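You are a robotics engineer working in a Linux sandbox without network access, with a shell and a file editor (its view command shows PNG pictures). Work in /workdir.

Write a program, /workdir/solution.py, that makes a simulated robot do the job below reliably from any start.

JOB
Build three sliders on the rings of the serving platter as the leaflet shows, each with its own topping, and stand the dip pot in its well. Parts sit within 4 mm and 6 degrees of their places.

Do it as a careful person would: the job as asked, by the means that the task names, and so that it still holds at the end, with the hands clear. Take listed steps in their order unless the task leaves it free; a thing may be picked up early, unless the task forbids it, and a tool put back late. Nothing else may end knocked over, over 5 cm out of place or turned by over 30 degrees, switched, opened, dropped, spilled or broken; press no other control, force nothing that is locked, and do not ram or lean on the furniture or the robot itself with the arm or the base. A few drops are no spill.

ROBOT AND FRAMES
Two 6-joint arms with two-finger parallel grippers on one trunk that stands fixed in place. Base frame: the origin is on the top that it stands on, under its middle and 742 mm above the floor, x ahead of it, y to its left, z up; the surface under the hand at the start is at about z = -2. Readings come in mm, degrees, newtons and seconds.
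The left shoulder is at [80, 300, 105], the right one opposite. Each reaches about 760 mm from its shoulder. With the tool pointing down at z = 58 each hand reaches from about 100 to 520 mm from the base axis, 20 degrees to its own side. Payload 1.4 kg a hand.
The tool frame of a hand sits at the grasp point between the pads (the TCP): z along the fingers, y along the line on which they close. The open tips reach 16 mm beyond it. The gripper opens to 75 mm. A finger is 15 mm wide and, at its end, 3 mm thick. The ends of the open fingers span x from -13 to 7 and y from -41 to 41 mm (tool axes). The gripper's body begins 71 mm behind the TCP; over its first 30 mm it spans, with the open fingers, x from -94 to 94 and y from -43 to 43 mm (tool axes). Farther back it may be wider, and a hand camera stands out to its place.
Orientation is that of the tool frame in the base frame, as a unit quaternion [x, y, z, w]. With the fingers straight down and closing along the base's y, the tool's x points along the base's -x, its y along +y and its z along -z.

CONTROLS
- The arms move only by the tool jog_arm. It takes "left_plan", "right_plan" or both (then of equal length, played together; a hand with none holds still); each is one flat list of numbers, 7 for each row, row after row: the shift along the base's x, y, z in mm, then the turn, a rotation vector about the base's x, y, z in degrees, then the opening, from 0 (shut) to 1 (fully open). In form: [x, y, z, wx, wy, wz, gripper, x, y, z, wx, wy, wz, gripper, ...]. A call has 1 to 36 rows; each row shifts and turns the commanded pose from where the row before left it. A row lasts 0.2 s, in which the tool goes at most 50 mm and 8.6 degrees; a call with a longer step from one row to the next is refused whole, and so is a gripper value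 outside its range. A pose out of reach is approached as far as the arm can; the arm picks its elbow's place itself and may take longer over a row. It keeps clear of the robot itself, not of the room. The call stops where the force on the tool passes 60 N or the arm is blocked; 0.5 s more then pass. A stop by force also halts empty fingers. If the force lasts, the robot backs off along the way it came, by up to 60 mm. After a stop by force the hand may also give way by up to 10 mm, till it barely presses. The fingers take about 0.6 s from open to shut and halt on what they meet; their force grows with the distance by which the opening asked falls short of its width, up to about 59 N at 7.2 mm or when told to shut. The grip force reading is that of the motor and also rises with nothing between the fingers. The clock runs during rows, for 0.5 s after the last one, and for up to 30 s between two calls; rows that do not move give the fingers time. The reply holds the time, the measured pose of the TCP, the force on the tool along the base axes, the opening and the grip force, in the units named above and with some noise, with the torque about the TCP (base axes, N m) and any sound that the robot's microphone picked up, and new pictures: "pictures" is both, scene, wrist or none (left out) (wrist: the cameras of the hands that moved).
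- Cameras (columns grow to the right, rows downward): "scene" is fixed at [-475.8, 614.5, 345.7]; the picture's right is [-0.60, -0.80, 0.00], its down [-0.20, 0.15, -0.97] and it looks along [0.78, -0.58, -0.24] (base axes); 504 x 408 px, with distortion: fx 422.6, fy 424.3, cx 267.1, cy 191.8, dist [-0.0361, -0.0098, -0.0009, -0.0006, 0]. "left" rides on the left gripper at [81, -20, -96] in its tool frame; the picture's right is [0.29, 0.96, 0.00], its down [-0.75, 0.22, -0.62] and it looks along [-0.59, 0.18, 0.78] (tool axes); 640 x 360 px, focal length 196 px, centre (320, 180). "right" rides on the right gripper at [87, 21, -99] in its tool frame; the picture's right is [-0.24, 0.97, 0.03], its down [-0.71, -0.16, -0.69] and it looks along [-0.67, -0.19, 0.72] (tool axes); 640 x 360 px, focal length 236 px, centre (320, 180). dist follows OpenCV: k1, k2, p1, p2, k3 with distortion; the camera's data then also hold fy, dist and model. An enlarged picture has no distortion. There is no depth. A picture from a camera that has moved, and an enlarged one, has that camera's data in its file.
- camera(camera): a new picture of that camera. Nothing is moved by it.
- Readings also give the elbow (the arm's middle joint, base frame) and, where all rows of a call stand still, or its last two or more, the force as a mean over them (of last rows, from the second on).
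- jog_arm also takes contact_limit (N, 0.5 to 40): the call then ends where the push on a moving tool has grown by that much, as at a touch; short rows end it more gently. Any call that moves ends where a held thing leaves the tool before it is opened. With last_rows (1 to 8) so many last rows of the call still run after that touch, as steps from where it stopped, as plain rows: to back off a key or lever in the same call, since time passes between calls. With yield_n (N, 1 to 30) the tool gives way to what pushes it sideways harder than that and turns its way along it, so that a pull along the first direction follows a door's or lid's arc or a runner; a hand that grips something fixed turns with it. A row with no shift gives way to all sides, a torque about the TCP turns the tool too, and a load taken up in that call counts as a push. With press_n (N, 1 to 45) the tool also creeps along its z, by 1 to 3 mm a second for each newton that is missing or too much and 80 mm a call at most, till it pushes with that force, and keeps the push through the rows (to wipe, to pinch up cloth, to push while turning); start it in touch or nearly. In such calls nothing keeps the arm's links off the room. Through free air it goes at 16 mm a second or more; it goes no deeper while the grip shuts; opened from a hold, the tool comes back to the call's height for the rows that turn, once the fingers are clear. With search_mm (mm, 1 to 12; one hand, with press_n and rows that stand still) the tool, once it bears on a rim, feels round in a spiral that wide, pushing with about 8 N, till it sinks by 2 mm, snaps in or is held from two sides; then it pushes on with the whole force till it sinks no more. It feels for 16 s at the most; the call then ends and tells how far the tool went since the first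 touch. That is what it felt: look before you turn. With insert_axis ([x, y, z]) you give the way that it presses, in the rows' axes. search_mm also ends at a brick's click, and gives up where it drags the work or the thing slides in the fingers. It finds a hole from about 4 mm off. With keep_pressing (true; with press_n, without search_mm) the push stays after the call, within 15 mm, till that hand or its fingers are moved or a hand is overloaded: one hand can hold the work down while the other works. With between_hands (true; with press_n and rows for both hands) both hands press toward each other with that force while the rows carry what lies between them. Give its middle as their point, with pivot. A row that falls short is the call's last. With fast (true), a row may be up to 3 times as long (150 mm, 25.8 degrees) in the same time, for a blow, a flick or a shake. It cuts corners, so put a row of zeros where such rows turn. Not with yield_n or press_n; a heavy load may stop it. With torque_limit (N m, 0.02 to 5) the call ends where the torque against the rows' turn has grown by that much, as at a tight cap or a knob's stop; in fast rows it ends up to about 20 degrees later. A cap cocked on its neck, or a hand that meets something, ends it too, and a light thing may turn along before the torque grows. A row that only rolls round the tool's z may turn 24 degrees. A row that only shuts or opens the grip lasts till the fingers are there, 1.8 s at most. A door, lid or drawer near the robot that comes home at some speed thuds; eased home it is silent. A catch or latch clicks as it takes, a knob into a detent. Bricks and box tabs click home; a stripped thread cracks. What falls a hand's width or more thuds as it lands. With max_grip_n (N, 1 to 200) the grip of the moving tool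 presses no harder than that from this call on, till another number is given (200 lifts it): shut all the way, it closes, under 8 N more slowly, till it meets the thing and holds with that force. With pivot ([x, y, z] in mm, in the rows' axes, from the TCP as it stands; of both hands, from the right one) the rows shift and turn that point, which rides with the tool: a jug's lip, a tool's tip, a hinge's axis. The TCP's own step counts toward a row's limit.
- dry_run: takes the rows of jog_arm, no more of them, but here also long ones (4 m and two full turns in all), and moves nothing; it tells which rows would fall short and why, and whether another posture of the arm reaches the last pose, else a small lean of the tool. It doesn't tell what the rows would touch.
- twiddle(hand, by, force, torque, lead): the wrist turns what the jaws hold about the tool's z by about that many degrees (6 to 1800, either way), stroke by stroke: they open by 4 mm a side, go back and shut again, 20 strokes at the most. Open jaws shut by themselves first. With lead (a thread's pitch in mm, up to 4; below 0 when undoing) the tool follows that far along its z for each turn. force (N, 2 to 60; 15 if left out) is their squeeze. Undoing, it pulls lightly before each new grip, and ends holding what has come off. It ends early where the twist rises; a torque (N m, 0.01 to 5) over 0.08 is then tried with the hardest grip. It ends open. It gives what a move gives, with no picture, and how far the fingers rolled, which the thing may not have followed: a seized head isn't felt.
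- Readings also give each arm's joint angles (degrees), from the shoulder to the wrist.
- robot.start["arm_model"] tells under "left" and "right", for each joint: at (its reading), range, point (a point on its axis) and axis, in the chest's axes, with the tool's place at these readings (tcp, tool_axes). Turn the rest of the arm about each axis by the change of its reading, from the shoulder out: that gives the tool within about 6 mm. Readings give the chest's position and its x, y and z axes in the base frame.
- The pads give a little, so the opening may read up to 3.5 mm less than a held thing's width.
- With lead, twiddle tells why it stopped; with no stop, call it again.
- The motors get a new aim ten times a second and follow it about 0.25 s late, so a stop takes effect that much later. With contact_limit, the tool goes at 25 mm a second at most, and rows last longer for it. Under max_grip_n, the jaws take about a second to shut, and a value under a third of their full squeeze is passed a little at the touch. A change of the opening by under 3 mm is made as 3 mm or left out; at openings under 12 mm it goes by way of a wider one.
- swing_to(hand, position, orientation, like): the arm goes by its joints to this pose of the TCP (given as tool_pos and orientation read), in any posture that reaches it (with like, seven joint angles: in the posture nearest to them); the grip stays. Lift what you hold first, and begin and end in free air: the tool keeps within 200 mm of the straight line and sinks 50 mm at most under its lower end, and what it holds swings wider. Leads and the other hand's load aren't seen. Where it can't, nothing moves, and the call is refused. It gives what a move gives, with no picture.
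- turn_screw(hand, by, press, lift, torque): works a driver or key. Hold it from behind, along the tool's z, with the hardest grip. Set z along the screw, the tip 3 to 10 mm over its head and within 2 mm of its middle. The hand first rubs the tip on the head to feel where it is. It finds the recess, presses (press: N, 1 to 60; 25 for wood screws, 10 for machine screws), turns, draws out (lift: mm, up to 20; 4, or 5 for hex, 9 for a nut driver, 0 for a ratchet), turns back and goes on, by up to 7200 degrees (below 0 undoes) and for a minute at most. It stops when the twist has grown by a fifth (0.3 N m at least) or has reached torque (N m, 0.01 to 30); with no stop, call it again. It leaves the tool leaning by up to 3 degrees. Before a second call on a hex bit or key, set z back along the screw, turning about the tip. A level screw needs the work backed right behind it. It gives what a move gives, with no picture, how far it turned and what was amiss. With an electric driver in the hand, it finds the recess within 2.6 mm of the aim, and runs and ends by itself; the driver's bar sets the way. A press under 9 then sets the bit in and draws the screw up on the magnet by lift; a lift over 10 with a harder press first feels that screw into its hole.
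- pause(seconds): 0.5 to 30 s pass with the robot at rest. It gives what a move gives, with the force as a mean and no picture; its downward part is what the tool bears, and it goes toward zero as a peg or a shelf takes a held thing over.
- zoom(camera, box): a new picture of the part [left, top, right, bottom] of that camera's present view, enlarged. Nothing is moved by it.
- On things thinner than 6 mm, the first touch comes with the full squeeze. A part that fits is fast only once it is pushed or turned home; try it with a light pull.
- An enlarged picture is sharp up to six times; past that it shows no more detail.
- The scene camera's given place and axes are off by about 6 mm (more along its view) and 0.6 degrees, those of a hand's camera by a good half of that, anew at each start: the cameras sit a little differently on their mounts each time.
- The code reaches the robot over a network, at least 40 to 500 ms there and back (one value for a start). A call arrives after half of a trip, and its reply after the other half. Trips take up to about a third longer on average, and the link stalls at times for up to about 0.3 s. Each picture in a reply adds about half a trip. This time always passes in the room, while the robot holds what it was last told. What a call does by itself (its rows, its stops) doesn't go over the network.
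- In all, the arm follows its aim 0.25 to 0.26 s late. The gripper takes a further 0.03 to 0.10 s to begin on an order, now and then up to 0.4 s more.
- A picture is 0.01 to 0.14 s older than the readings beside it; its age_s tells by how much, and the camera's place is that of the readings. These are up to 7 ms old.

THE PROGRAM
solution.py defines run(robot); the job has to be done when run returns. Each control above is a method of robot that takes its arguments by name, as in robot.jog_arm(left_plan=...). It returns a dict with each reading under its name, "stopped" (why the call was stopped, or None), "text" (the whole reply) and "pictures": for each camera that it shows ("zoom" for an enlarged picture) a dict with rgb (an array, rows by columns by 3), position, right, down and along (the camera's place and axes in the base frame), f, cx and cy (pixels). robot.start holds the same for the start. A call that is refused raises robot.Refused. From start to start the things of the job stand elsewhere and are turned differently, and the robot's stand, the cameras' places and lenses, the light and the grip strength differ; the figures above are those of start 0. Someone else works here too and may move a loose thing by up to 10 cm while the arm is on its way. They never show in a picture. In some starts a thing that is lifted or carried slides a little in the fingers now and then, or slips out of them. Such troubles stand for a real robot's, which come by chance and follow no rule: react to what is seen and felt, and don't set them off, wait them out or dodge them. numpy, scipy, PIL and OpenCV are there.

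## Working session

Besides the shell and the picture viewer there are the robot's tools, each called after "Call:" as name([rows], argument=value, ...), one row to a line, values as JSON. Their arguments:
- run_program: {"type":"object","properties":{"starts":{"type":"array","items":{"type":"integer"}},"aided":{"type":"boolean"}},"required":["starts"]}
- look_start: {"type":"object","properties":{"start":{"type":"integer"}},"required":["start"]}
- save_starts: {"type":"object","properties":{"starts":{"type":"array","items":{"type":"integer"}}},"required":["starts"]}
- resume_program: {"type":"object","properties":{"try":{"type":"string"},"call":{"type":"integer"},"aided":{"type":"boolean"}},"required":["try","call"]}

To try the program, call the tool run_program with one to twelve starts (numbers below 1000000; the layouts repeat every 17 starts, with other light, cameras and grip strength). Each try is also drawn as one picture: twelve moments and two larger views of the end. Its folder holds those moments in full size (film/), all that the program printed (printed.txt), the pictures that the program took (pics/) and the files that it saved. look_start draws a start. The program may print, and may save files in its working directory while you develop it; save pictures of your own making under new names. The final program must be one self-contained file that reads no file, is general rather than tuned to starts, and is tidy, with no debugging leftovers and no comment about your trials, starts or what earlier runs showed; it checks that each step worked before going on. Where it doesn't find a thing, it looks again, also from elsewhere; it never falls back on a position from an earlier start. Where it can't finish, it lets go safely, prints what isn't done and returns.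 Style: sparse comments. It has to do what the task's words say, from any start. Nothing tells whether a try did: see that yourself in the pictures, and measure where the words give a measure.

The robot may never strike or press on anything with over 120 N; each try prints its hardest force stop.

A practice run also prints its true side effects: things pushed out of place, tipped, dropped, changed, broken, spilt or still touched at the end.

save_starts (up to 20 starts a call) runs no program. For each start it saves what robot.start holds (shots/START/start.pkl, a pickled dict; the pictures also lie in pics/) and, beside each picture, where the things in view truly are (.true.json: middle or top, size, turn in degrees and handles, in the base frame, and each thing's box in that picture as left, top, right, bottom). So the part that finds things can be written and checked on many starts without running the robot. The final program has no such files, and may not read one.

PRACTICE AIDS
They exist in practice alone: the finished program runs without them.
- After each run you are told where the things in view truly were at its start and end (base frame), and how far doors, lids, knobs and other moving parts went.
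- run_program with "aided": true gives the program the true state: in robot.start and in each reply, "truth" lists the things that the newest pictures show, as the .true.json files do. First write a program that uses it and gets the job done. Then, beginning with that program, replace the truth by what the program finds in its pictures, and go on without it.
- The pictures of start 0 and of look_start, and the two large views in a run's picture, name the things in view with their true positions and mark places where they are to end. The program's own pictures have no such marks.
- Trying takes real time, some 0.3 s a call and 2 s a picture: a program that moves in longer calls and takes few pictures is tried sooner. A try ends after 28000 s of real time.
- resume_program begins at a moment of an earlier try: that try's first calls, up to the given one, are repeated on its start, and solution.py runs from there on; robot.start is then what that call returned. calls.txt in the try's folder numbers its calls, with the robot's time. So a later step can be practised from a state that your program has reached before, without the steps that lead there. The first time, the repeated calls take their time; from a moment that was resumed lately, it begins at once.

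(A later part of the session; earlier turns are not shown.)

```bash
cd /workdir && cat dev/mk.sh && cat dev/src/a_head.py dev/src/b_vision.py
```

```text
#!/bin/sh
# mk.sh -> solution.py with debug lines and logger; mk.sh final -> clean file
cd /workdir
if [ "$1" = final ]; then cat dev/src/*.py | grep -v '#D$' > solution.py; else cat dev/src/*.py dev/logger.py > solution.py; fi
if [ "$1" = inject ]; then cat dev/inject.py >> solution.py; fi
python3 -c "import ast;ast.parse(open('solution.py').read())"
"""Build three sliders on the serving platter and stand the dip pot in its well.

The hand cameras fit the outlines of the parts and the platter. All fits go into one
adjustment that finds the things, their common size and the errors of the arms together.
"""
from copy import copy
from itertools import combinations, product
from types import SimpleNamespace

import cv2
import numpy as np
from numpy.linalg import inv, norm, solve
from scipy.ndimage import gaussian_filter1d, median_filter
from scipy.optimize import least_squares, linear_sum_assignment
from scipy.spatial.transform import Rotation

DEG = np.pi / 180
UP = np.array([0., 0., 1.])
DOWN = np.diag([-1., 1., -1.])

# Shapes in mm at nominal size, as (radius, height) from the foot up.
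PROFILE = {
    'dip pot': [(21.5, 0), (23, 2), (26, 35), (25.2, 36)],
    'bottom bun': [(26.5, 0), (28.5, 2.5), (29, 6), (29, 14.5), (28.3, 16)],
    'patty': [(25, 0), (27.1, 2), (27.6, 5), (27.6, 9), (27.1, 12), (25, 14)],
    'tomato': [(24.8, 0), (25.8, 2), (25.8, 8), (24.8, 10)],
    'onion': [(23.8, 0), (24.8, 2), (24.8, 8), (23.8, 10)],
    'pineapple': [(26.5, 0), (27.2, 1.5), (27.2, 9.5), (26.5, 11)],
    'top bun': [(28.2, 0), (29, 2.5), (29, 8.5), (27.4, 14), (23.8, 19.2), (18.8, 23.2), (12, 26.2), (4, 28)],
}
KINDS = list(PROFILE)
# A part that has fallen and lies upside down counts as a kind of its own.
OVERTURNED = {'overturned ' + kind: kind for kind in KINDS}
PROFILE |= {name: [(r, PROFILE[kind][-1][1] - z) for r, z in PROFILE[kind][::-1]] for name, kind in OVERTURNED.items()}
HEIGHT = {kind: shape[-1][1] for kind, shape in PROFILE.items()}
RADIUS = {kind: max(shape)[0] for kind, shape in PROFILE.items()}
RIM = {'dip pot': (23.8, 35.3), 'bottom bun': (29, 14.4), 'tomato': (25.2, 10), 'onion': (22.6, 10),
       'pineapple': (26.5, 11)}
SAUCE = (23.2, 29)
STACK_BASE = {'step': (28, 2.5), 'line': (28.6, 15.3)}
TRAY, TRAY_FLOOR, TRAY_RIM = np.array([162.5, 132.5, 0.]), 3.8, 12.

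# Mean and spread of each kind's features in oddity().
LOOKS = {
    'dip pot': ([4.15, 0.71, 0.85, -2.87, -0.09, 0.03], [0.3, 0.05, 0.3, 0.3, 0.13, 0.1]),
    'bottom bun': ([5.1, 0.55, -0.38, -2.64, 0.06, -0.25], [0.22, 0.07, 0.33, 0.16, 0.15, 0.1]),
    'patty': ([4.45, 0.67, 0.5, -2.0, -0.42, 0.25], [0.26, 0.045, 0.25, 0.2, 0.18, 0.12]),
    'tomato': ([5.05, 0.73, 1.53, -2.05, -0.34, 0.46], [0.22, 0.075, 0.27, 0.25, 0.2, 0.22]),
    'onion': ([5.1, 0.29, 0.57, -2.54, -0.11, -0.05], [0.21, 0.11, 0.32, 0.43, 0.22, 0.1]),
    'pineapple': ([5.2, 0.72, -1.2, -1.15, -1.5, -0.09], [0.22, 0.07, 0.45, 0.24, 0.22, 0.14]),
    'top bun': ([4.77, 0.65, 0.54, -2.22, 1.45, -0.28], [0.25, 0.07, 0.35, 0.24, 0.38, 0.13]),
}

# The platter's frame lies in the middle of its top.
BOARD, BOARD_HEIGHT = np.array([150., 80., 0.]), 18.
RINGS, RING_RADIUS = np.array([[-98., -32, 0], [0, -32, 0], [98, -32, 0]]), 33.3
WELL, WELL_RADIUS, WELL_DEPTH = np.array([49., 45, 0]), 24.5, 6.

# The leaflet: the pot first, then these layers, each listed from the ring farthest from the well.
LAYERS = [['bottom bun'] * 3, ['patty'] * 3, ['tomato', 'onion', 'pineapple'], ['top bun'] * 3]
STEPS = [('dip pot', WELL - WELL_DEPTH * UP)] + [
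    (layer[ring], RINGS[ring] + sum(HEIGHT[below[ring]] for below in LAYERS[:n]) * UP)
    for n, layer in enumerate(LAYERS) for ring in range(3)]
KIT = [kind for kind, _ in STEPS]

# Sections of a finger in the tool frame: z, least x, greatest x, thickness.
FINGER = [(16, -7, 4.3, 2.6), (-8, -27, 3.3, 8), (-20, -38, 5, 13), (-40, -70, 8, 20), (-50, -95, 9, 23),
          (-62, -95, 9, 25)]
PAD, TIPS = 0.7, np.array([0., 0., 16.])


def rot(v):
    return cv2.Rodrigues(np.array(v, float))[0]


def rotvec(R):
    return cv2.Rodrigues(np.array(R, float))[0][:, 0]


def skew(v):
    return np.array([[0, -v[2], v[1]], [v[2], 0, -v[0]], [-v[1], v[0], 0]])


def lever(v):
    """Maps a small shift and turn at one point to those at a point v away."""
    M = np.eye(6)
    M[:3, 3:] = -skew(v)
    return M


def twice(R):
    M = np.zeros((6, 6))
    M[:3, :3] = M[3:, 3:] = R
    return M


def lean(axis):
    """The least rotation that takes the vertical to this axis."""
    v = np.cross(UP, axis)
    return rot(v / (norm(v) + 1e-12) * np.arctan2(norm(v), axis[2]))


def apart(a, b):
    return norm(a[..., :2] - b[..., :2], axis=-1)


def circle(radius, z, n):
    a = (np.arange(n) + 0.5) * 2 * np.pi / n
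    e = np.column_stack([np.cos(a), np.sin(a), 0 * a])
    return e * radius + z * UP, np.cross(UP, e)


def finger(width, side):
    return np.array([[[x, side * (width / 2 + PAD + y), z] for x, y in ((a, 0), (b, 0), (b, t), (a, t))]
                     for z, a, b, t in FINGER])


CLOUD = {kind: np.vstack([circle(r, z, 72)[0] for r, z in shape]) for kind, shape in PROFILE.items()}


class Unfinished(Exception):
    pass


class View:
    """A hand camera's picture, with the camera's pose and a map of what hides what."""

    def __init__(self, picture):
        self.image = picture['rgb'].astype(np.float32)
        self.f, self.centre = picture['f'], np.array([picture['cx'], picture['cy']]) - 0.5
        self.p = np.array(picture['position'], float)
        self.R = rot(rotvec(np.column_stack([picture['right'], picture['down'], picture['along']])))
        self.cover = np.zeros(self.image.shape[:2], np.uint8)

    def project(self, X):
        d = (X - self.p) @ self.R
        return self.centre + self.f * d[..., :2] / np.maximum(d[..., 2:], 5.)

    def sample(self, u, image=None):
        u = np.float32(u)
        return cv2.remap(self.image if image is None else image, u[..., 0], u[..., 1], cv2.INTER_LINEAR,
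                         borderMode=cv2.BORDER_REPLICATE)

    def sees(self, u, rank=200):
        u = np.float32(u)
        return cv2.remap(self.cover, u[..., 0], u[..., 1], cv2.INTER_NEAREST,
                         borderValue=255).reshape(u.shape[:-1]) <= rank

    def hide(self, X, rank):
        if ((X - self.p) @ self.R[:, 2]).min() > 10:
            hull = cv2.convexHull(np.int32(np.rint(self.project(X))))
            cv2.fillConvexPoly(self.cover, hull, rank)
            cv2.polylines(self.cover, [hull], True, rank, int(self.f / 70))


def tones(rgb):
    v = np.log(rgb + 12)
    return np.stack([np.log(rgb.mean(-1) + 12), v[..., 0] - v[..., 1], v[..., 1] - v[..., 2]], -1)


def directions(rgb, faint):
    """Per pixel, the direction of its edge as a doubled angle, near unit length where the edge is not faint."""
    smooth = cv2.GaussianBlur(tones(rgb), (0, 0), 1) * np.float32([1, 2.5, 2.5])
    gx, gy = cv2.Sobel(smooth, -1, 1, 0) / 8, cv2.Sobel(smooth, -1, 0, 1) / 8
    a, b = (gx * gx - gy * gy).sum(-1), (2 * gx * gy).sum(-1)
    return np.dstack([a, b]) / (np.hypot(a, b) + faint ** 2)[..., None]


def circles(view, z, centre, half, radii, least):
    """Centres of round outlines on a level plane, best first."""
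    cell = 2.
    t = np.arange(-half, half + 1, cell)
    X = np.stack(np.broadcast_arrays(centre[0] + t[None], centre[1] + t[:, None], z), -1)
    u = view.project(X)
    free = np.float32(view.sees(u))
    a, b = directions(view.sample(u), 0.03).transpose(2, 0, 1) * free
    n = int(max(radii) / cell) + 4
    y, x = np.mgrid[-n:n + 1, -n:n + 1] * cell
    angle, best = 2 * np.arctan2(y, x), 0
    for radius in radii:
        k = np.exp(-0.5 * ((np.hypot(x, y) - radius) / 1.6) ** 2)
        k /= k.sum()
        score = cv2.filter2D(a, -1, k * np.cos(angle)) + cv2.filter2D(b, -1, k * np.sin(angle))
        best = np.maximum(best, score / np.maximum(cv2.filter2D(free, -1, k), 0.75))
    peaks = (best >= cv2.dilate(best, np.ones((19, 19)))) & (best > least)
    return X[peaks][np.argsort(-best[peaks])]


def outline(view, kind, p, R, size, resting):
    """Points, tangents and types of the edges that a thing shows, in its own frame."""
    eye = solve(R, view.p - p) / size
    if kind == 'ring':
        edges = [(*circle(RING_RADIUS, 0, 48), 'line')]
    elif kind == 'stack':
        near = circle(1, 0, 96)[0] @ eye > 0.3 * norm(eye[:2])
        edges = [(*np.array(circle(*arc, 96))[:, near], name) for name, arc in STACK_BASE.items()]
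    elif kind == 'platter':
        P, T = circle(1, 0, 48)
        edges = [(c + RING_RADIUS * P, T, 'line') for c in RINGS] + [(WELL + WELL_RADIUS * P, T, 'wood')]
        corners = BOARD * [[-1, -1, 0], [1, -1, 0], [1, 1, 0], [-1, 1, 0]]
        for a, b in zip(corners, np.roll(corners, -1, 0)):
            t = np.linspace(0.04, 0.96, int(norm(b - a) / 12))[:, None]
            edges.append((a + t * (b - a), (b - a) / 300 + 0 * t, 'wood'))
    else:
        P = CLOUD[kind]
        u = view.project(p + size * P @ R.T)
        hull = cv2.convexHull(np.float32(u), returnPoints=False)[:, 0]
        hull = np.r_[hull, hull[0]]
        way = np.r_[0, np.cumsum(norm(np.diff(u[hull], axis=0), axis=1))]
        t = (np.arange(72) / 72 + [[-0.006], [0], [0.006]]) % 1 * way[-1]
        before, here, after = np.stack([np.interp(t, way, P[hull, k]) for k in range(3)], -1)
        pale = {'dip pot': True, 'bottom bun': here[:, 2] > 15, 'top bun': resting & (here[:, 2] < 7)}.get(kind, False)
        edges = [(here, (after - before) / 2, np.where(pale, 'step', 'colour'))]
        if kind in RIM:
            radius, z = RIM[kind]
            Q, T = circle(radius, z, 64)
            shown = (Q[:, :2] @ eye[:2] > radius * (radius + 0.25 * norm(eye))) | (kind == 'onion')
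            if kind == 'dip pot':
                drop = (eye[2] - SAUCE[1]) / max(eye[2] - z, 1)
                shown = norm((eye + (Q - eye) * drop)[:, :2], axis=1) < SAUCE[0]
                S = circle(*SAUCE, 64)[0]
                inside = norm((eye + (S - eye) / drop)[:, :2], axis=1) < radius
                edges.append((S[inside], T[inside], 'colour'))
            edges.append((Q[shown], T[shown], 'step'))
    return (np.vstack([e[0] for e in edges]), np.vstack([e[1] for e in edges]),
            np.concatenate([np.full(len(e[0]), e[2]) for e in edges]))


def edge_strength(view, u, normal, types, step, count, width):
    """Edge strength across an outline, plain and as a share between 0 and 1."""
    at = u[:, None] + (np.arange(-count - 8, count + 9) * step[:, None])[..., None] * normal[:, None]
    side = (normal[:, ::-1] * [1, -1] * width[:, None])[:, None]
    strip = np.mean([view.sample(at + k * side) for k in (-1, -0.5, 0, 0.5, 1)], 0)
    mean = gaussian_filter1d(strip, 3, axis=1) + 12
    level = norm(mean, axis=2)
    change = 4 * gaussian_filter1d(strip, 1.6, axis=1, order=1)
    grey = (change * mean).sum(2) / level
    # Shadows change brightness alone, so food is outlined mostly by its change of hue.
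    hue = np.maximum((change ** 2).sum(2) - grey ** 2, 0)
    edge = np.sqrt(9 * hue + (np.where(types == 'colour', 0.3, 1)[:, None] * grey) ** 2)
    light = gaussian_filter1d(strip.sum(2), 2, axis=1)
    flanks = np.roll(light, 8, 1), np.roll(light, -8, 1)
    ridge = (light - sum(flanks) / 2) * (light - np.maximum(*flanks) > 0.5 * abs(flanks[0] - flanks[1]))
    plain = np.where((types == 'line')[:, None], ridge, edge)
    return plain[:, 8:-8], (plain ** 2 / (plain ** 2 + (0.25 * level) ** 2))[:, 8:-8]


def fit(view, kind, p, R, size, reach=4., tilt=1.5, rank=200, resting=False):
    """Moves a thing's outline onto the edges near it. Gives None if too little of it is in view."""
    p0, R0 = p, R
    axes, depth = lean(p - view.p), reach
    if resting:
        axes[:, :2], depth = np.eye(3, 2), 2.5
    prior = np.eye(6) / (tilt * DEG) ** 2
    prior[:3, :3] = inv(axes * np.array([reach, reach, 1.4 * depth]) ** 2 @ axes.T)
    prior[3:, 3:] += 1e6 * np.outer(R[:, 2], R[:, 2]) * (kind != 'platter')
    for stage, tolerance in enumerate([reach] + [3.] * (2 if tilt > 5 else 0) + [1.2 if resting else 2., 1.2, 0.8]):
        P, T, types = outline(view, kind, p, R, size, resting)
        X, T = p + size * P @ R.T, T @ R.T
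        u, d = view.project(X), (X - view.p) @ view.R
        n = (view.project(X + T) - view.project(X - T))[:, ::-1] * [1, -1]
        n /= norm(n, axis=1)[:, None] + 1e-9
        shown = view.sees(u + 2.5 * n, rank) & view.sees(u - 2.5 * n, rank) & (d[:, 2] > 30)
        if shown.sum() < 20:
            return None
        X, u, d, n, types = X[shown], u[shown], d[shown], n[shown], types[shown]
        g = np.column_stack([n, -(n * d[:, :2]).sum(1) / d[:, 2]]) * (view.f / d[:, 2:]) @ view.R.T
        px = norm(g, axis=1)
        step, count, rows = np.maximum(0.3 * px, 0.5), int(5 * tolerance + 4), np.arange(len(u))
        plain, share = edge_strength(view, u, n, types, step, count, 1.2 * px)
        if stage == 0:
            t = np.linspace(-reach, reach, 2 * int(reach) + 1)
            shifts = np.stack(np.meshgrid(t, t, np.linspace(-depth, depth, 7)), -1).reshape(-1, 3) @ axes.T
            k = np.clip(np.rint(shifts @ g.T / step).astype(int) + count, 0, 2 * count)
            p = p + shifts[np.argmax(share[rows, k].mean(1) - 0.02 * (shifts @ prior[:3, :3] * shifts).sum(1))]
            continue
        offset = np.arange(-count, count + 1) * step[:, None]
        limit = tolerance * np.maximum(px, 1.2)
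        share[:, 1:-1] *= (plain[:, 1:-1] > plain[:, :-2]) & (plain[:, 1:-1] >= plain[:, 2:])
        k = 1 + (share * np.exp(-0.5 * (offset / limit[:, None] / 1.5) ** 2))[:, 1:-1].argmax(1)
        a, b, c = plain[rows, k - 1], plain[rows, k], plain[rows, k + 1]
        found = offset[rows, k] + step * np.clip(0.5 * (a - c) / np.minimum(a - 2 * b + c, -1e-9), -1, 1)
        weight = share[rows, k] * np.where(types == 'wood', 0.15, 1) / (0.4 ** 2 + (0.35 * px) ** 2)
        J = np.hstack([g, np.cross(X - p, g)])
        pull, x = prior @ np.r_[p - p0, rotvec(R @ inv(R0))], np.zeros(6)
        for _ in range(5):
            w = weight / (1 + ((found - J @ x) / limit / 0.7) ** 2) ** 2
            information = J.T @ (w[:, None] * J)
            x = solve(information + prior, J.T @ (w * found) - pull)
        p, R = p + x[:3], rot(x[3:]) @ R
    on_edge = (abs(found - J @ x) < 1.3 * limit) & (share[rows, k] > 0.2)
    return SimpleNamespace(kind=kind, p=p, R=R, size=size, information=information, shown=shown.mean(),
                           points=u + found[:, None] * n, on_edge=on_edge,  #D
                           match=on_edge.mean(), evidence=share[rows, k] @ on_edge, resting=resting)


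def fit_leaning(view, kind, p, R, size, rank=200):
    """The best fit for a part that may lean, begun from several leans about its top."""
    turns = [rot(np.array([x, y, 0]) * 9 * DEG) for x, y in ((0, 0), (1, 0), (-1, 0), (0, 1), (0, -1))]
    top = size * HEIGHT[kind] * R[:, 2]
    fits = [fit(view, kind, p + top - turn @ top, turn @ R, size, 8., 10., rank) for turn in turns]
    return max(filter(None, fits), key=lambda found: found.evidence, default=None)


def oddity(view, found, rank=200):
    """How far the colour of a part's top and of its light and dark specks is from that of its kind, in spreads."""
    radii = np.arange(3, 20, 2.)
    z = {'dip pot': 32 + 0 * radii, 'top bun': 28 - radii ** 2 / 85}.get(found.kind, HEIGHT[found.kind] + 0 * radii)
    P = np.vstack([circle(r, h, int(3 * r))[0] for r, h in zip(radii, z)])
    u = view.project(found.p + found.size * P @ found.R.T)
    u = u[view.sees(u, rank)]
    if len(u) < 120:
        return np.inf
    rgb = view.sample(u[None])[0]
    ground, colour = median_filter(rgb, (7, 1)), np.median(rgb, 0)
    dark, light = np.log(abs(np.percentile((rgb - ground) / (ground[:, :1] + 12), [6, 94], 0)) + 0.02)
    vivid = norm(tones(colour)[1:])
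    features = np.array([np.log(colour[0] + 12), vivid / (0.4 + vivid), np.arcsinh(colour @ [1, -2, 1] / 40),
                         dark[0], light[1:].mean() - dark[0], light[0] - light[1]])
    mean, spread = LOOKS[found.kind]
    return norm((features - mean) / spread)


def likeness(view, found, rank=200):
    """Between 0 and 1: how well outline and colours agree with the kind that was fitted."""
    if found is None:
        return 0.
    shape = np.clip((found.match - 0.4) / 0.45, 0, 1)
    if found.kind == 'platter':
        return shape

    def band(radius, z):
        u = view.project(found.p + found.size * circle(radius, z, 48)[0] @ found.R.T)
        return np.median(tones(view.sample(u[None])[0]), 0)

    if found.kind == 'ring':
        return shape * (norm(band(18, 0) - band(41, 0)) < 0.4)
    if found.kind == 'dip pot':
        shape *= np.clip((band(8, 32)[1] - band(25, 33)[1]) / 0.45, 0.1, 1)
    return shape / (1 + (oddity(view, found, rank) / 4.2) ** 6)


def confirmed(view, found, rank=200):
    """Whether a thing is where it was expected. Unlike likeness(), this puts up with shadow and glare."""
    if found is None or found.match < 0.55:
        return False
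    return found.kind == 'platter' or (found.match > 0.85 and found.shown > 0.6) or oddity(view, found, rank) < 5.5


def fingertips(views, width):
    """How far the camera sits from its stated place, from the open tips in views given in the tool frame."""
    view, edges = views[0], np.mean([directions(view.image, 0.05) for view in views], 0)
    tips, seen, scores = [], [], []
    for side in (-1, 1):
        X = finger(width, side)[:2].reshape(-1, 3)
        u = view.project(X)
        hull = cv2.convexHull(np.float32(u), returnPoints=False)[:, 0]
        points, expected = [], []
        for a, b in zip(hull, np.roll(hull, -1)):
            if min(a, b) < 4:
                d = u[b] - u[a]
                count, angle = 16 if max(a, b) > 3 else int(norm(d) / 2) + 1, 2 * np.arctan2(-d[0], d[1])
                points += [u[a] + (i + 0.5) / count * d for i in range(count)]
                expected += [(np.cos(angle), np.sin(angle))] * count
        best = np.zeros(2)
        for t in (np.arange(-40., 41), np.linspace(-1, 1, 17)):
            shifts = best + np.stack(np.meshgrid(t, t), -1).reshape(-1, 2)
            score = (view.sample(np.array(points) + shifts[:, None], edges) * expected).sum(2).mean(1)
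            best = shifts[score.argmax()]
        tips.append(X[:4].mean(0))
        seen.append(view.project(tips[-1]) + best)
        scores.append(score.max())
    result = least_squares(lambda d: (view.project(np.array(tips) - d) - seen).ravel(), np.zeros(3))
    print('      tip residual', result.fun, np.round(scores, 2).tolist())  #D
    return result.x, min(scores) * (abs(result.fun).max() < 5 and norm(result.x) < 22)
```

```bash
cd /workdir && cat dev/src/c_arm.py dev/src/e_plan.py
```

```text
class Arm:
    """Kinematics of one arm, its latest readings, and the errors that separate them from its real pose."""

    # Expected errors: joint zeros, joint gains, sag with reach, base shift and turn, tool shift and turn.
    SPREAD = np.r_[np.array([.7, .9, .7, 2.5, 2.5, 2.5, .15, .3, .3, .3, .5, .15, .3, .3]) * DEG,
                   9, 7, 4, np.array([.6, .9, .3]) * DEG, 1, 1, 1, np.full(3, .4 * DEG)]

    def __init__(self, name, start):
        model, chest, real = start['arm_model'][name], np.array(start['chest position']), [0, 1, 3, 4, 5, 6]
        self.name, self.side = name, 1 if name == 'left' else -1
        self.limits = ((np.array(model['range']) - np.array(model['at'])[:, None]) * DEG)[real]
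        self.points = np.array(model['point'])[real] + chest
        self.axes = np.array([a / norm(a) for a in np.array(model['axis'])[real]])
        self.tcp, self.tool = model['tcp'] + chest, rot(rotvec(np.array(model['tool_axes']).T))
        self.base = self.points[0] * [1, 1, 0]
        self.wrist = self.points[5] + self.axes[5] * ((self.points[4] - self.points[5]) @ self.axes[5])
        self.errors, self.slack = np.zeros(len(self.SPREAD)), np.zeros(6)
        self.opening, self.held, self.last_view = 75., None, None
        self.read(start)
        view = View(start['pictures'][name])
        self.stated_eye, self.eye_axes = (view.p - self.p) @ self.R, self.R.T @ view.R
        self.eye = self.stated_eye

    def read(self, reply):
        self.p = np.array(reply[self.name + '_tool_pos'], float)
        self.R = Rotation.from_quat(reply[self.name + '_orientation']).as_matrix()
        self.width = reply[self.name + '_grip_width']

    def joints(self, p, R):
        """Joint angles, counted from those at the start, and how many degrees they stay within their limits."""
        turn = R @ self.tool.T
        wrist, rest = p + turn @ (self.wrist - self.tcp) - self.base, self.wrist - self.base
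        swing = np.arctan2(wrist[1], wrist[0]) - np.arctan2(rest[1], rest[0])
        back, across = rot(-swing * UP), self.axes[1]
        plane = np.cross(across, UP) - 1j * UP
        roll_axis = back @ turn @ self.axes[5]
        yaw = np.arcsin(self.axes[5] @ across) - np.arcsin(np.clip(roll_axis @ across, -1, 1))
        pitch = np.angle((roll_axis @ plane) / (self.axes[5] @ plane))
        roll = rotvec((rot(pitch * across) @ rot(yaw * self.axes[4])).T @ back @ turn) @ self.axes[5]
        upper, fore, hand = np.diff([*self.points[1:4], self.wrist], axis=0) @ plane
        span = (back @ wrist + self.base - self.points[1]) @ plane - hand * np.exp(1j * pitch)
        cosine = (abs(span) ** 2 - abs(upper) ** 2 - abs(fore) ** 2) / (2 * abs(upper * fore))
        bend = np.arccos(np.clip(cosine, -1, 1))
        elbow = bend - np.angle(fore / upper)
        shoulder = np.angle(span / (upper + fore * np.exp(1j * elbow)))
        q = np.array([swing * self.axes[0, 2], shoulder, elbow, pitch - shoulder - elbow, yaw, roll])
        read_and_true = np.array([q, q + self.errors[:6]])
        margin = np.minimum(read_and_true - self.limits[:, 0], self.limits[:, 1] - read_and_true).min()
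        return q, min(margin, bend - 22 * DEG) / DEG

    def locate(self, q, slack):
        """The hand's true pose at these joint angles, and how it depends on the errors."""
        e = self.errors
        blend = np.hstack([np.eye(6), np.diag(q), q[1] * np.eye(6)[:, 2:4]])
        R = rot(e[17:20])
        t = self.base + e[14:17] - R @ self.base
        points, axes = [], []
        for point, axis, angle in zip(self.points, self.axes, q + blend @ e[:14]):
            points.append(R @ point + t)
            axes.append(R @ axis)
            R = R @ rot(angle * axis)
            t = points[-1] - R @ point
        p, R = R @ (self.tcp + self.tool @ e[20:23]) + t, R @ self.tool @ rot(e[23:26])
        by_joint = np.vstack([np.cross(axes, p - points).T, np.transpose(axes)])
        return p + slack[:3], rot(slack[3:]) @ R, np.hstack([by_joint @ blend, lever(p - self.base), twice(R)])

    def pose(self):
        return self.locate(self.joints(self.p, self.R)[0], self.slack)[:2]

    def reading_for(self, p, R):
        """What the arm reads when the hand truly is at this pose, and the joints' margin there."""
        read_p, read_R = p, R
        for _ in range(4):
            q, margin = self.joints(read_p, read_R)
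            true_p, true_R, _ = self.locate(q, self.slack)
            read_p, read_R = read_p + p - true_p, R @ true_R.T @ read_R
        return read_p, read_R, margin

    def reading_within_reach(self, p, R):
        """The reading for this pose, with the fingers leaning outward as far as the joints need it."""
        axis = rot(self.bearing(p) * DEG * UP) @ [0, -DEG, 0]
        readings = (self.reading_for(p, rot(tilt * axis) @ R) for tilt in range(0, 25, 2))
        return next((reading for reading in readings if reading[2] > 1), self.reading_for(p, R))[:2]

    def nudge(self, shift):
        """A row that shifts the hand and leaves the wrist joints, which have the most play, as they are."""
        J = self.locate(self.joints(self.p, self.R)[0], self.slack)[2][:, :3]
        # The stretched arm sinks as it draws in.
        reach = apart(self.p, self.base)
        shift = shift + max(reach - apart(self.p + shift, self.base), 0) * max(reach - 260, 0) / 300 * UP
        return np.r_[shift, J[3:] @ solve(J[:3], shift) / DEG]

    def bearing(self, p):
        return np.arctan2(p[1] - self.base[1], p[0] - self.base[0]) / DEG

    def station(self, outward, reach, z, tilt=0):
        bearing = self.side * outward
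        return self.base + rot(bearing * DEG * UP) @ [reach, 0, z], attitude(bearing, tilt)


def attitude(yaw, tilt):
    """Fingers down, closing level, their tips leaning by tilt toward the direction yaw."""
    return rot(yaw * DEG * UP) @ rot([0, -tilt * DEG, 0]) @ DOWN


TILTS = (0, 10, 20, 28)
STOPS = [np.array([x, 45., 0.]) for x in (-112, 116, -65, -25)]
TIP_HEIGHT = {'dip pot': 17., 'bottom bun': 3.5, 'patty': 3., 'overturned dip pot': 4., 'overturned top bun': 14.}


def hand_points(arm, width):
    """Points on the fingers, the gripper's body, the wrist and the camera, in the tool frame."""
    points = []
    for side in (-1, 1):
        sections = finger(width, side)
        rings = np.concatenate([np.linspace(a, b, 7) for a, b in zip(sections[:4], sections[1:])])
        points.append(np.linspace(rings[:, [0, 3]], rings[:, [1, 2]], 5).reshape(-1, 3))
    points.append(list(product((-125, -90), (-40, 0, 40), (-150,))))
    points.append(arm.eye + np.array(list(product((-15, 0, 15), (-15, 0, 15), (-35, -18, 0)))) @ arm.eye_axes.T)
    return np.vstack(points)


def headroom(arm):
    """The room to keep under the hand: more under a tall part, which may slide down in the fingers."""
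    return max(13, 0.7 * HEIGHT[arm.held.part.kind] + 4) if arm.held else 13


class Planner:
    """Chooses how to hold a part, and how high to travel, so that the hand touches nothing else."""

    def __init__(self, scene):
        self.scene = scene

    def opening(self, kind):
        return min(75., 2 * RADIUS[kind] * self.scene.size + 12)

    def obstacles(self, X, ignore=None):
        """For each thing, how far the points are outside its footprint, and the height of its top."""
        scene = self.scene
        for part in scene.parts:
            if part is not ignore:
                yield apart(X, part.p) - RADIUS[part.kind] * scene.size, scene.top(part)
        if scene.platter:
            yield scene.outside(X), scene.platter.p[2]
        for middle, R, half in scene.trays():
            yield abs((abs((X - middle) @ R) - half)[..., :2].max(-1)) - 3, scene.common[0] + TRAY_RIM

    def clearance(self, X, foot, ignore):
        gaps = [np.maximum(outside, X[:, 2] - top).min() for outside, top in self.obstacles(X, ignore)
                if top > foot[2] + 2]
        # The leaflet leans back from somewhere behind the work.
        leaflet = max(440, foot[0] + 50) + 0.52 * (X[:, 2] - self.scene.common[0]) - X[:, 0]
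        return min(gaps + [leaflet.min()])

    def grip_pose(self, kind, foot, axes, yaw, tilt):
        R = attitude(yaw, tilt)
        offset = -R @ [-2 + 0.07 * tilt, 0, 14]
        offset[2] = TIP_HEIGHT.get(kind, 2.5) - (finger(0, 1)[0] @ R[2]).min()
        return foot + axes @ offset, axes @ R

    def approach(self, arm, part, foot, axes, tilt, height, avoid=()):
        """The best way for this arm to hold the part at this place: its cost and its yaw."""
        bearing, opening, options = arm.bearing(foot), self.opening(part.kind), []
        closing = [finger(opening - by, side)[0] for by in (8, 16, 24) for side in (-1, 1)]
        points = np.vstack([hand_points(arm, opening), *closing])
        posts = [np.zeros(3)] + [other.base + other.errors[14:17] for other in self.scene.arms]
        girth = np.where(points[:, 0] > 40, 54, 76)
        for turn in range(-100, 101, 10) if apart(foot, arm.base) < 620 else ():
            p, R = self.grip_pose(part.kind, foot, axes, bearing + turn, tilt)
            X = p + points @ R.T
            gap, room = self.clearance(X, foot, part), min((apart(X, post) - girth).min() for post in posts)
            if gap > -3 and room > 0:
                cost = (turn / 45) ** 2 + max(0, 8 - gap) ** 2 / 3 + max(0, 25 - room) ** 2 / 100
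                cost += sum(20 * (abs(bearing + turn - yaw) < 35) for other, yaw in avoid if other is arm)
                options.append((cost, bearing + turn, p, R))
        for cost, yaw, p, R in sorted(options, key=lambda o: o[0]):
            ends = p, p + max(height - foot[2], 0) * UP
            if all(arm.joints(e, R)[1] > -15 for e in ends) and all(arm.reading_for(e, R)[2] > 2.5 for e in ends):
                return cost, yaw
        return np.inf, None

    def direct(self, part, source, axes, target, avoid=()):
        """The best single carry."""
        height = max([self.scene.top(p) for p in self.scene.parts] + [source[2], target[2]]) + 14
        best = SimpleNamespace(cost=np.inf)
        for tilt, arm in product(TILTS, self.scene.arms):
            cost = (tilt / 14) ** 2
            if cost < best.cost:
                place_cost = self.approach(arm, part, target, np.eye(3), tilt, height)[0]
                if cost + place_cost < best.cost:
                    pick_cost, yaw = self.approach(arm, part, source, axes, tilt, height, avoid)
                    if cost + place_cost + pick_cost < best.cost:
                        best = SimpleNamespace(cost=cost + place_cost + pick_cost, part=part, arm=arm, tilt=tilt,
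                                               yaw=yaw, stop=None)
        return best

    def route(self, part, target, avoid):
        """The next carry: to the target, or to a free place on the platter from which the other arm goes on."""
        scene, axes = self.scene, lean(part.R[:, 2])
        best = self.direct(part, part.p, axes, target, avoid)
        for stop in filter(self.free, STOPS):
            if best.cost > 6:
                first = self.direct(part, part.p, axes, scene.spot(stop), avoid)
                first.cost += 6 + self.direct(part, scene.spot(stop), np.eye(3), target).cost
                if first.cost < best.cost:
                    best, first.stop = first, stop
        return best

    def aside(self, part, avoid):
        """The best carry to a free place: on the platter, or on a tray where a part has lain."""
        scene, best = self.scene, SimpleNamespace(cost=np.inf)
        vacated = [scene.local(former.p) for anchors, *_ in scene.rims for former in anchors]
        for stop in filter(self.free, STOPS + vacated):
            plan = self.direct(part, part.p, lean(part.R[:, 2]), scene.spot(stop), avoid)
            plan.cost += apart(part.p, scene.spot(stop)) / 100
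            if plan.cost < best.cost:
                best, plan.stop = plan, stop
        return best

    def free(self, point):
        return all(apart(self.scene.local(part.p), point) > 64 for part in self.scene.parts)

    def travel_height(self, arm, p, R):
        """The least height of the tool at which it can swing over to this pose."""
        points = hand_points(arm, max(arm.width, arm.opening))[::3]
        if arm.held:
            points = np.vstack([points, arm.held.p + self.scene.size * CLOUD[arm.held.part.kind][::5] @ arm.held.R.T])
        X = np.vstack([at * [1, 1, 0] + points @ axes.T for at, axes in sweep(arm, *arm.pose(), p, R, 40)])
        floor = np.full(len(X), self.scene.common[0] + TRAY_RIM)
        for outside, top in self.obstacles(X):
            floor = np.where(outside < 12, np.maximum(floor, top), floor)
        return (floor - X[:, 2]).max() + headroom(arm)


def sweep(arm, p0, R0, p1, R1, n):
    """Poses of an eased move that goes round the arm's base."""
    def polar(p, R):
        bearing = arm.bearing(p) * DEG
        turn = np.angle((R[1, 1] - R[0, 0] - 1j * (R[0, 1] + R[1, 0])) / np.exp(1j * bearing))
        return np.array([bearing, apart(p, arm.base), p[2], bearing + turn])

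    a, b = polar(p0, R0), polar(p1, R1)
    tip, poses = rotvec(rot((a[3] - b[3]) * UP) @ R1 @ R0.T), []
    for t in (1 - np.cos(np.linspace(0, np.pi, n + 1))) / 2:
        bearing, reach, z, yaw = a + t * (b - a)
        # Close to the base the camera needs room to pass.
        turning = min(t, 1 - t) * abs(b[3] - b[0] - a[3] + a[0]) / (20 * DEG)
        reach += max(0, 175 - reach) * min(1, turning)
        poses.append((arm.base + rot(bearing * UP) @ [reach, 0, z], rot((yaw - a[3]) * UP) @ rot(t * tip) @ R0))
    return poses
```

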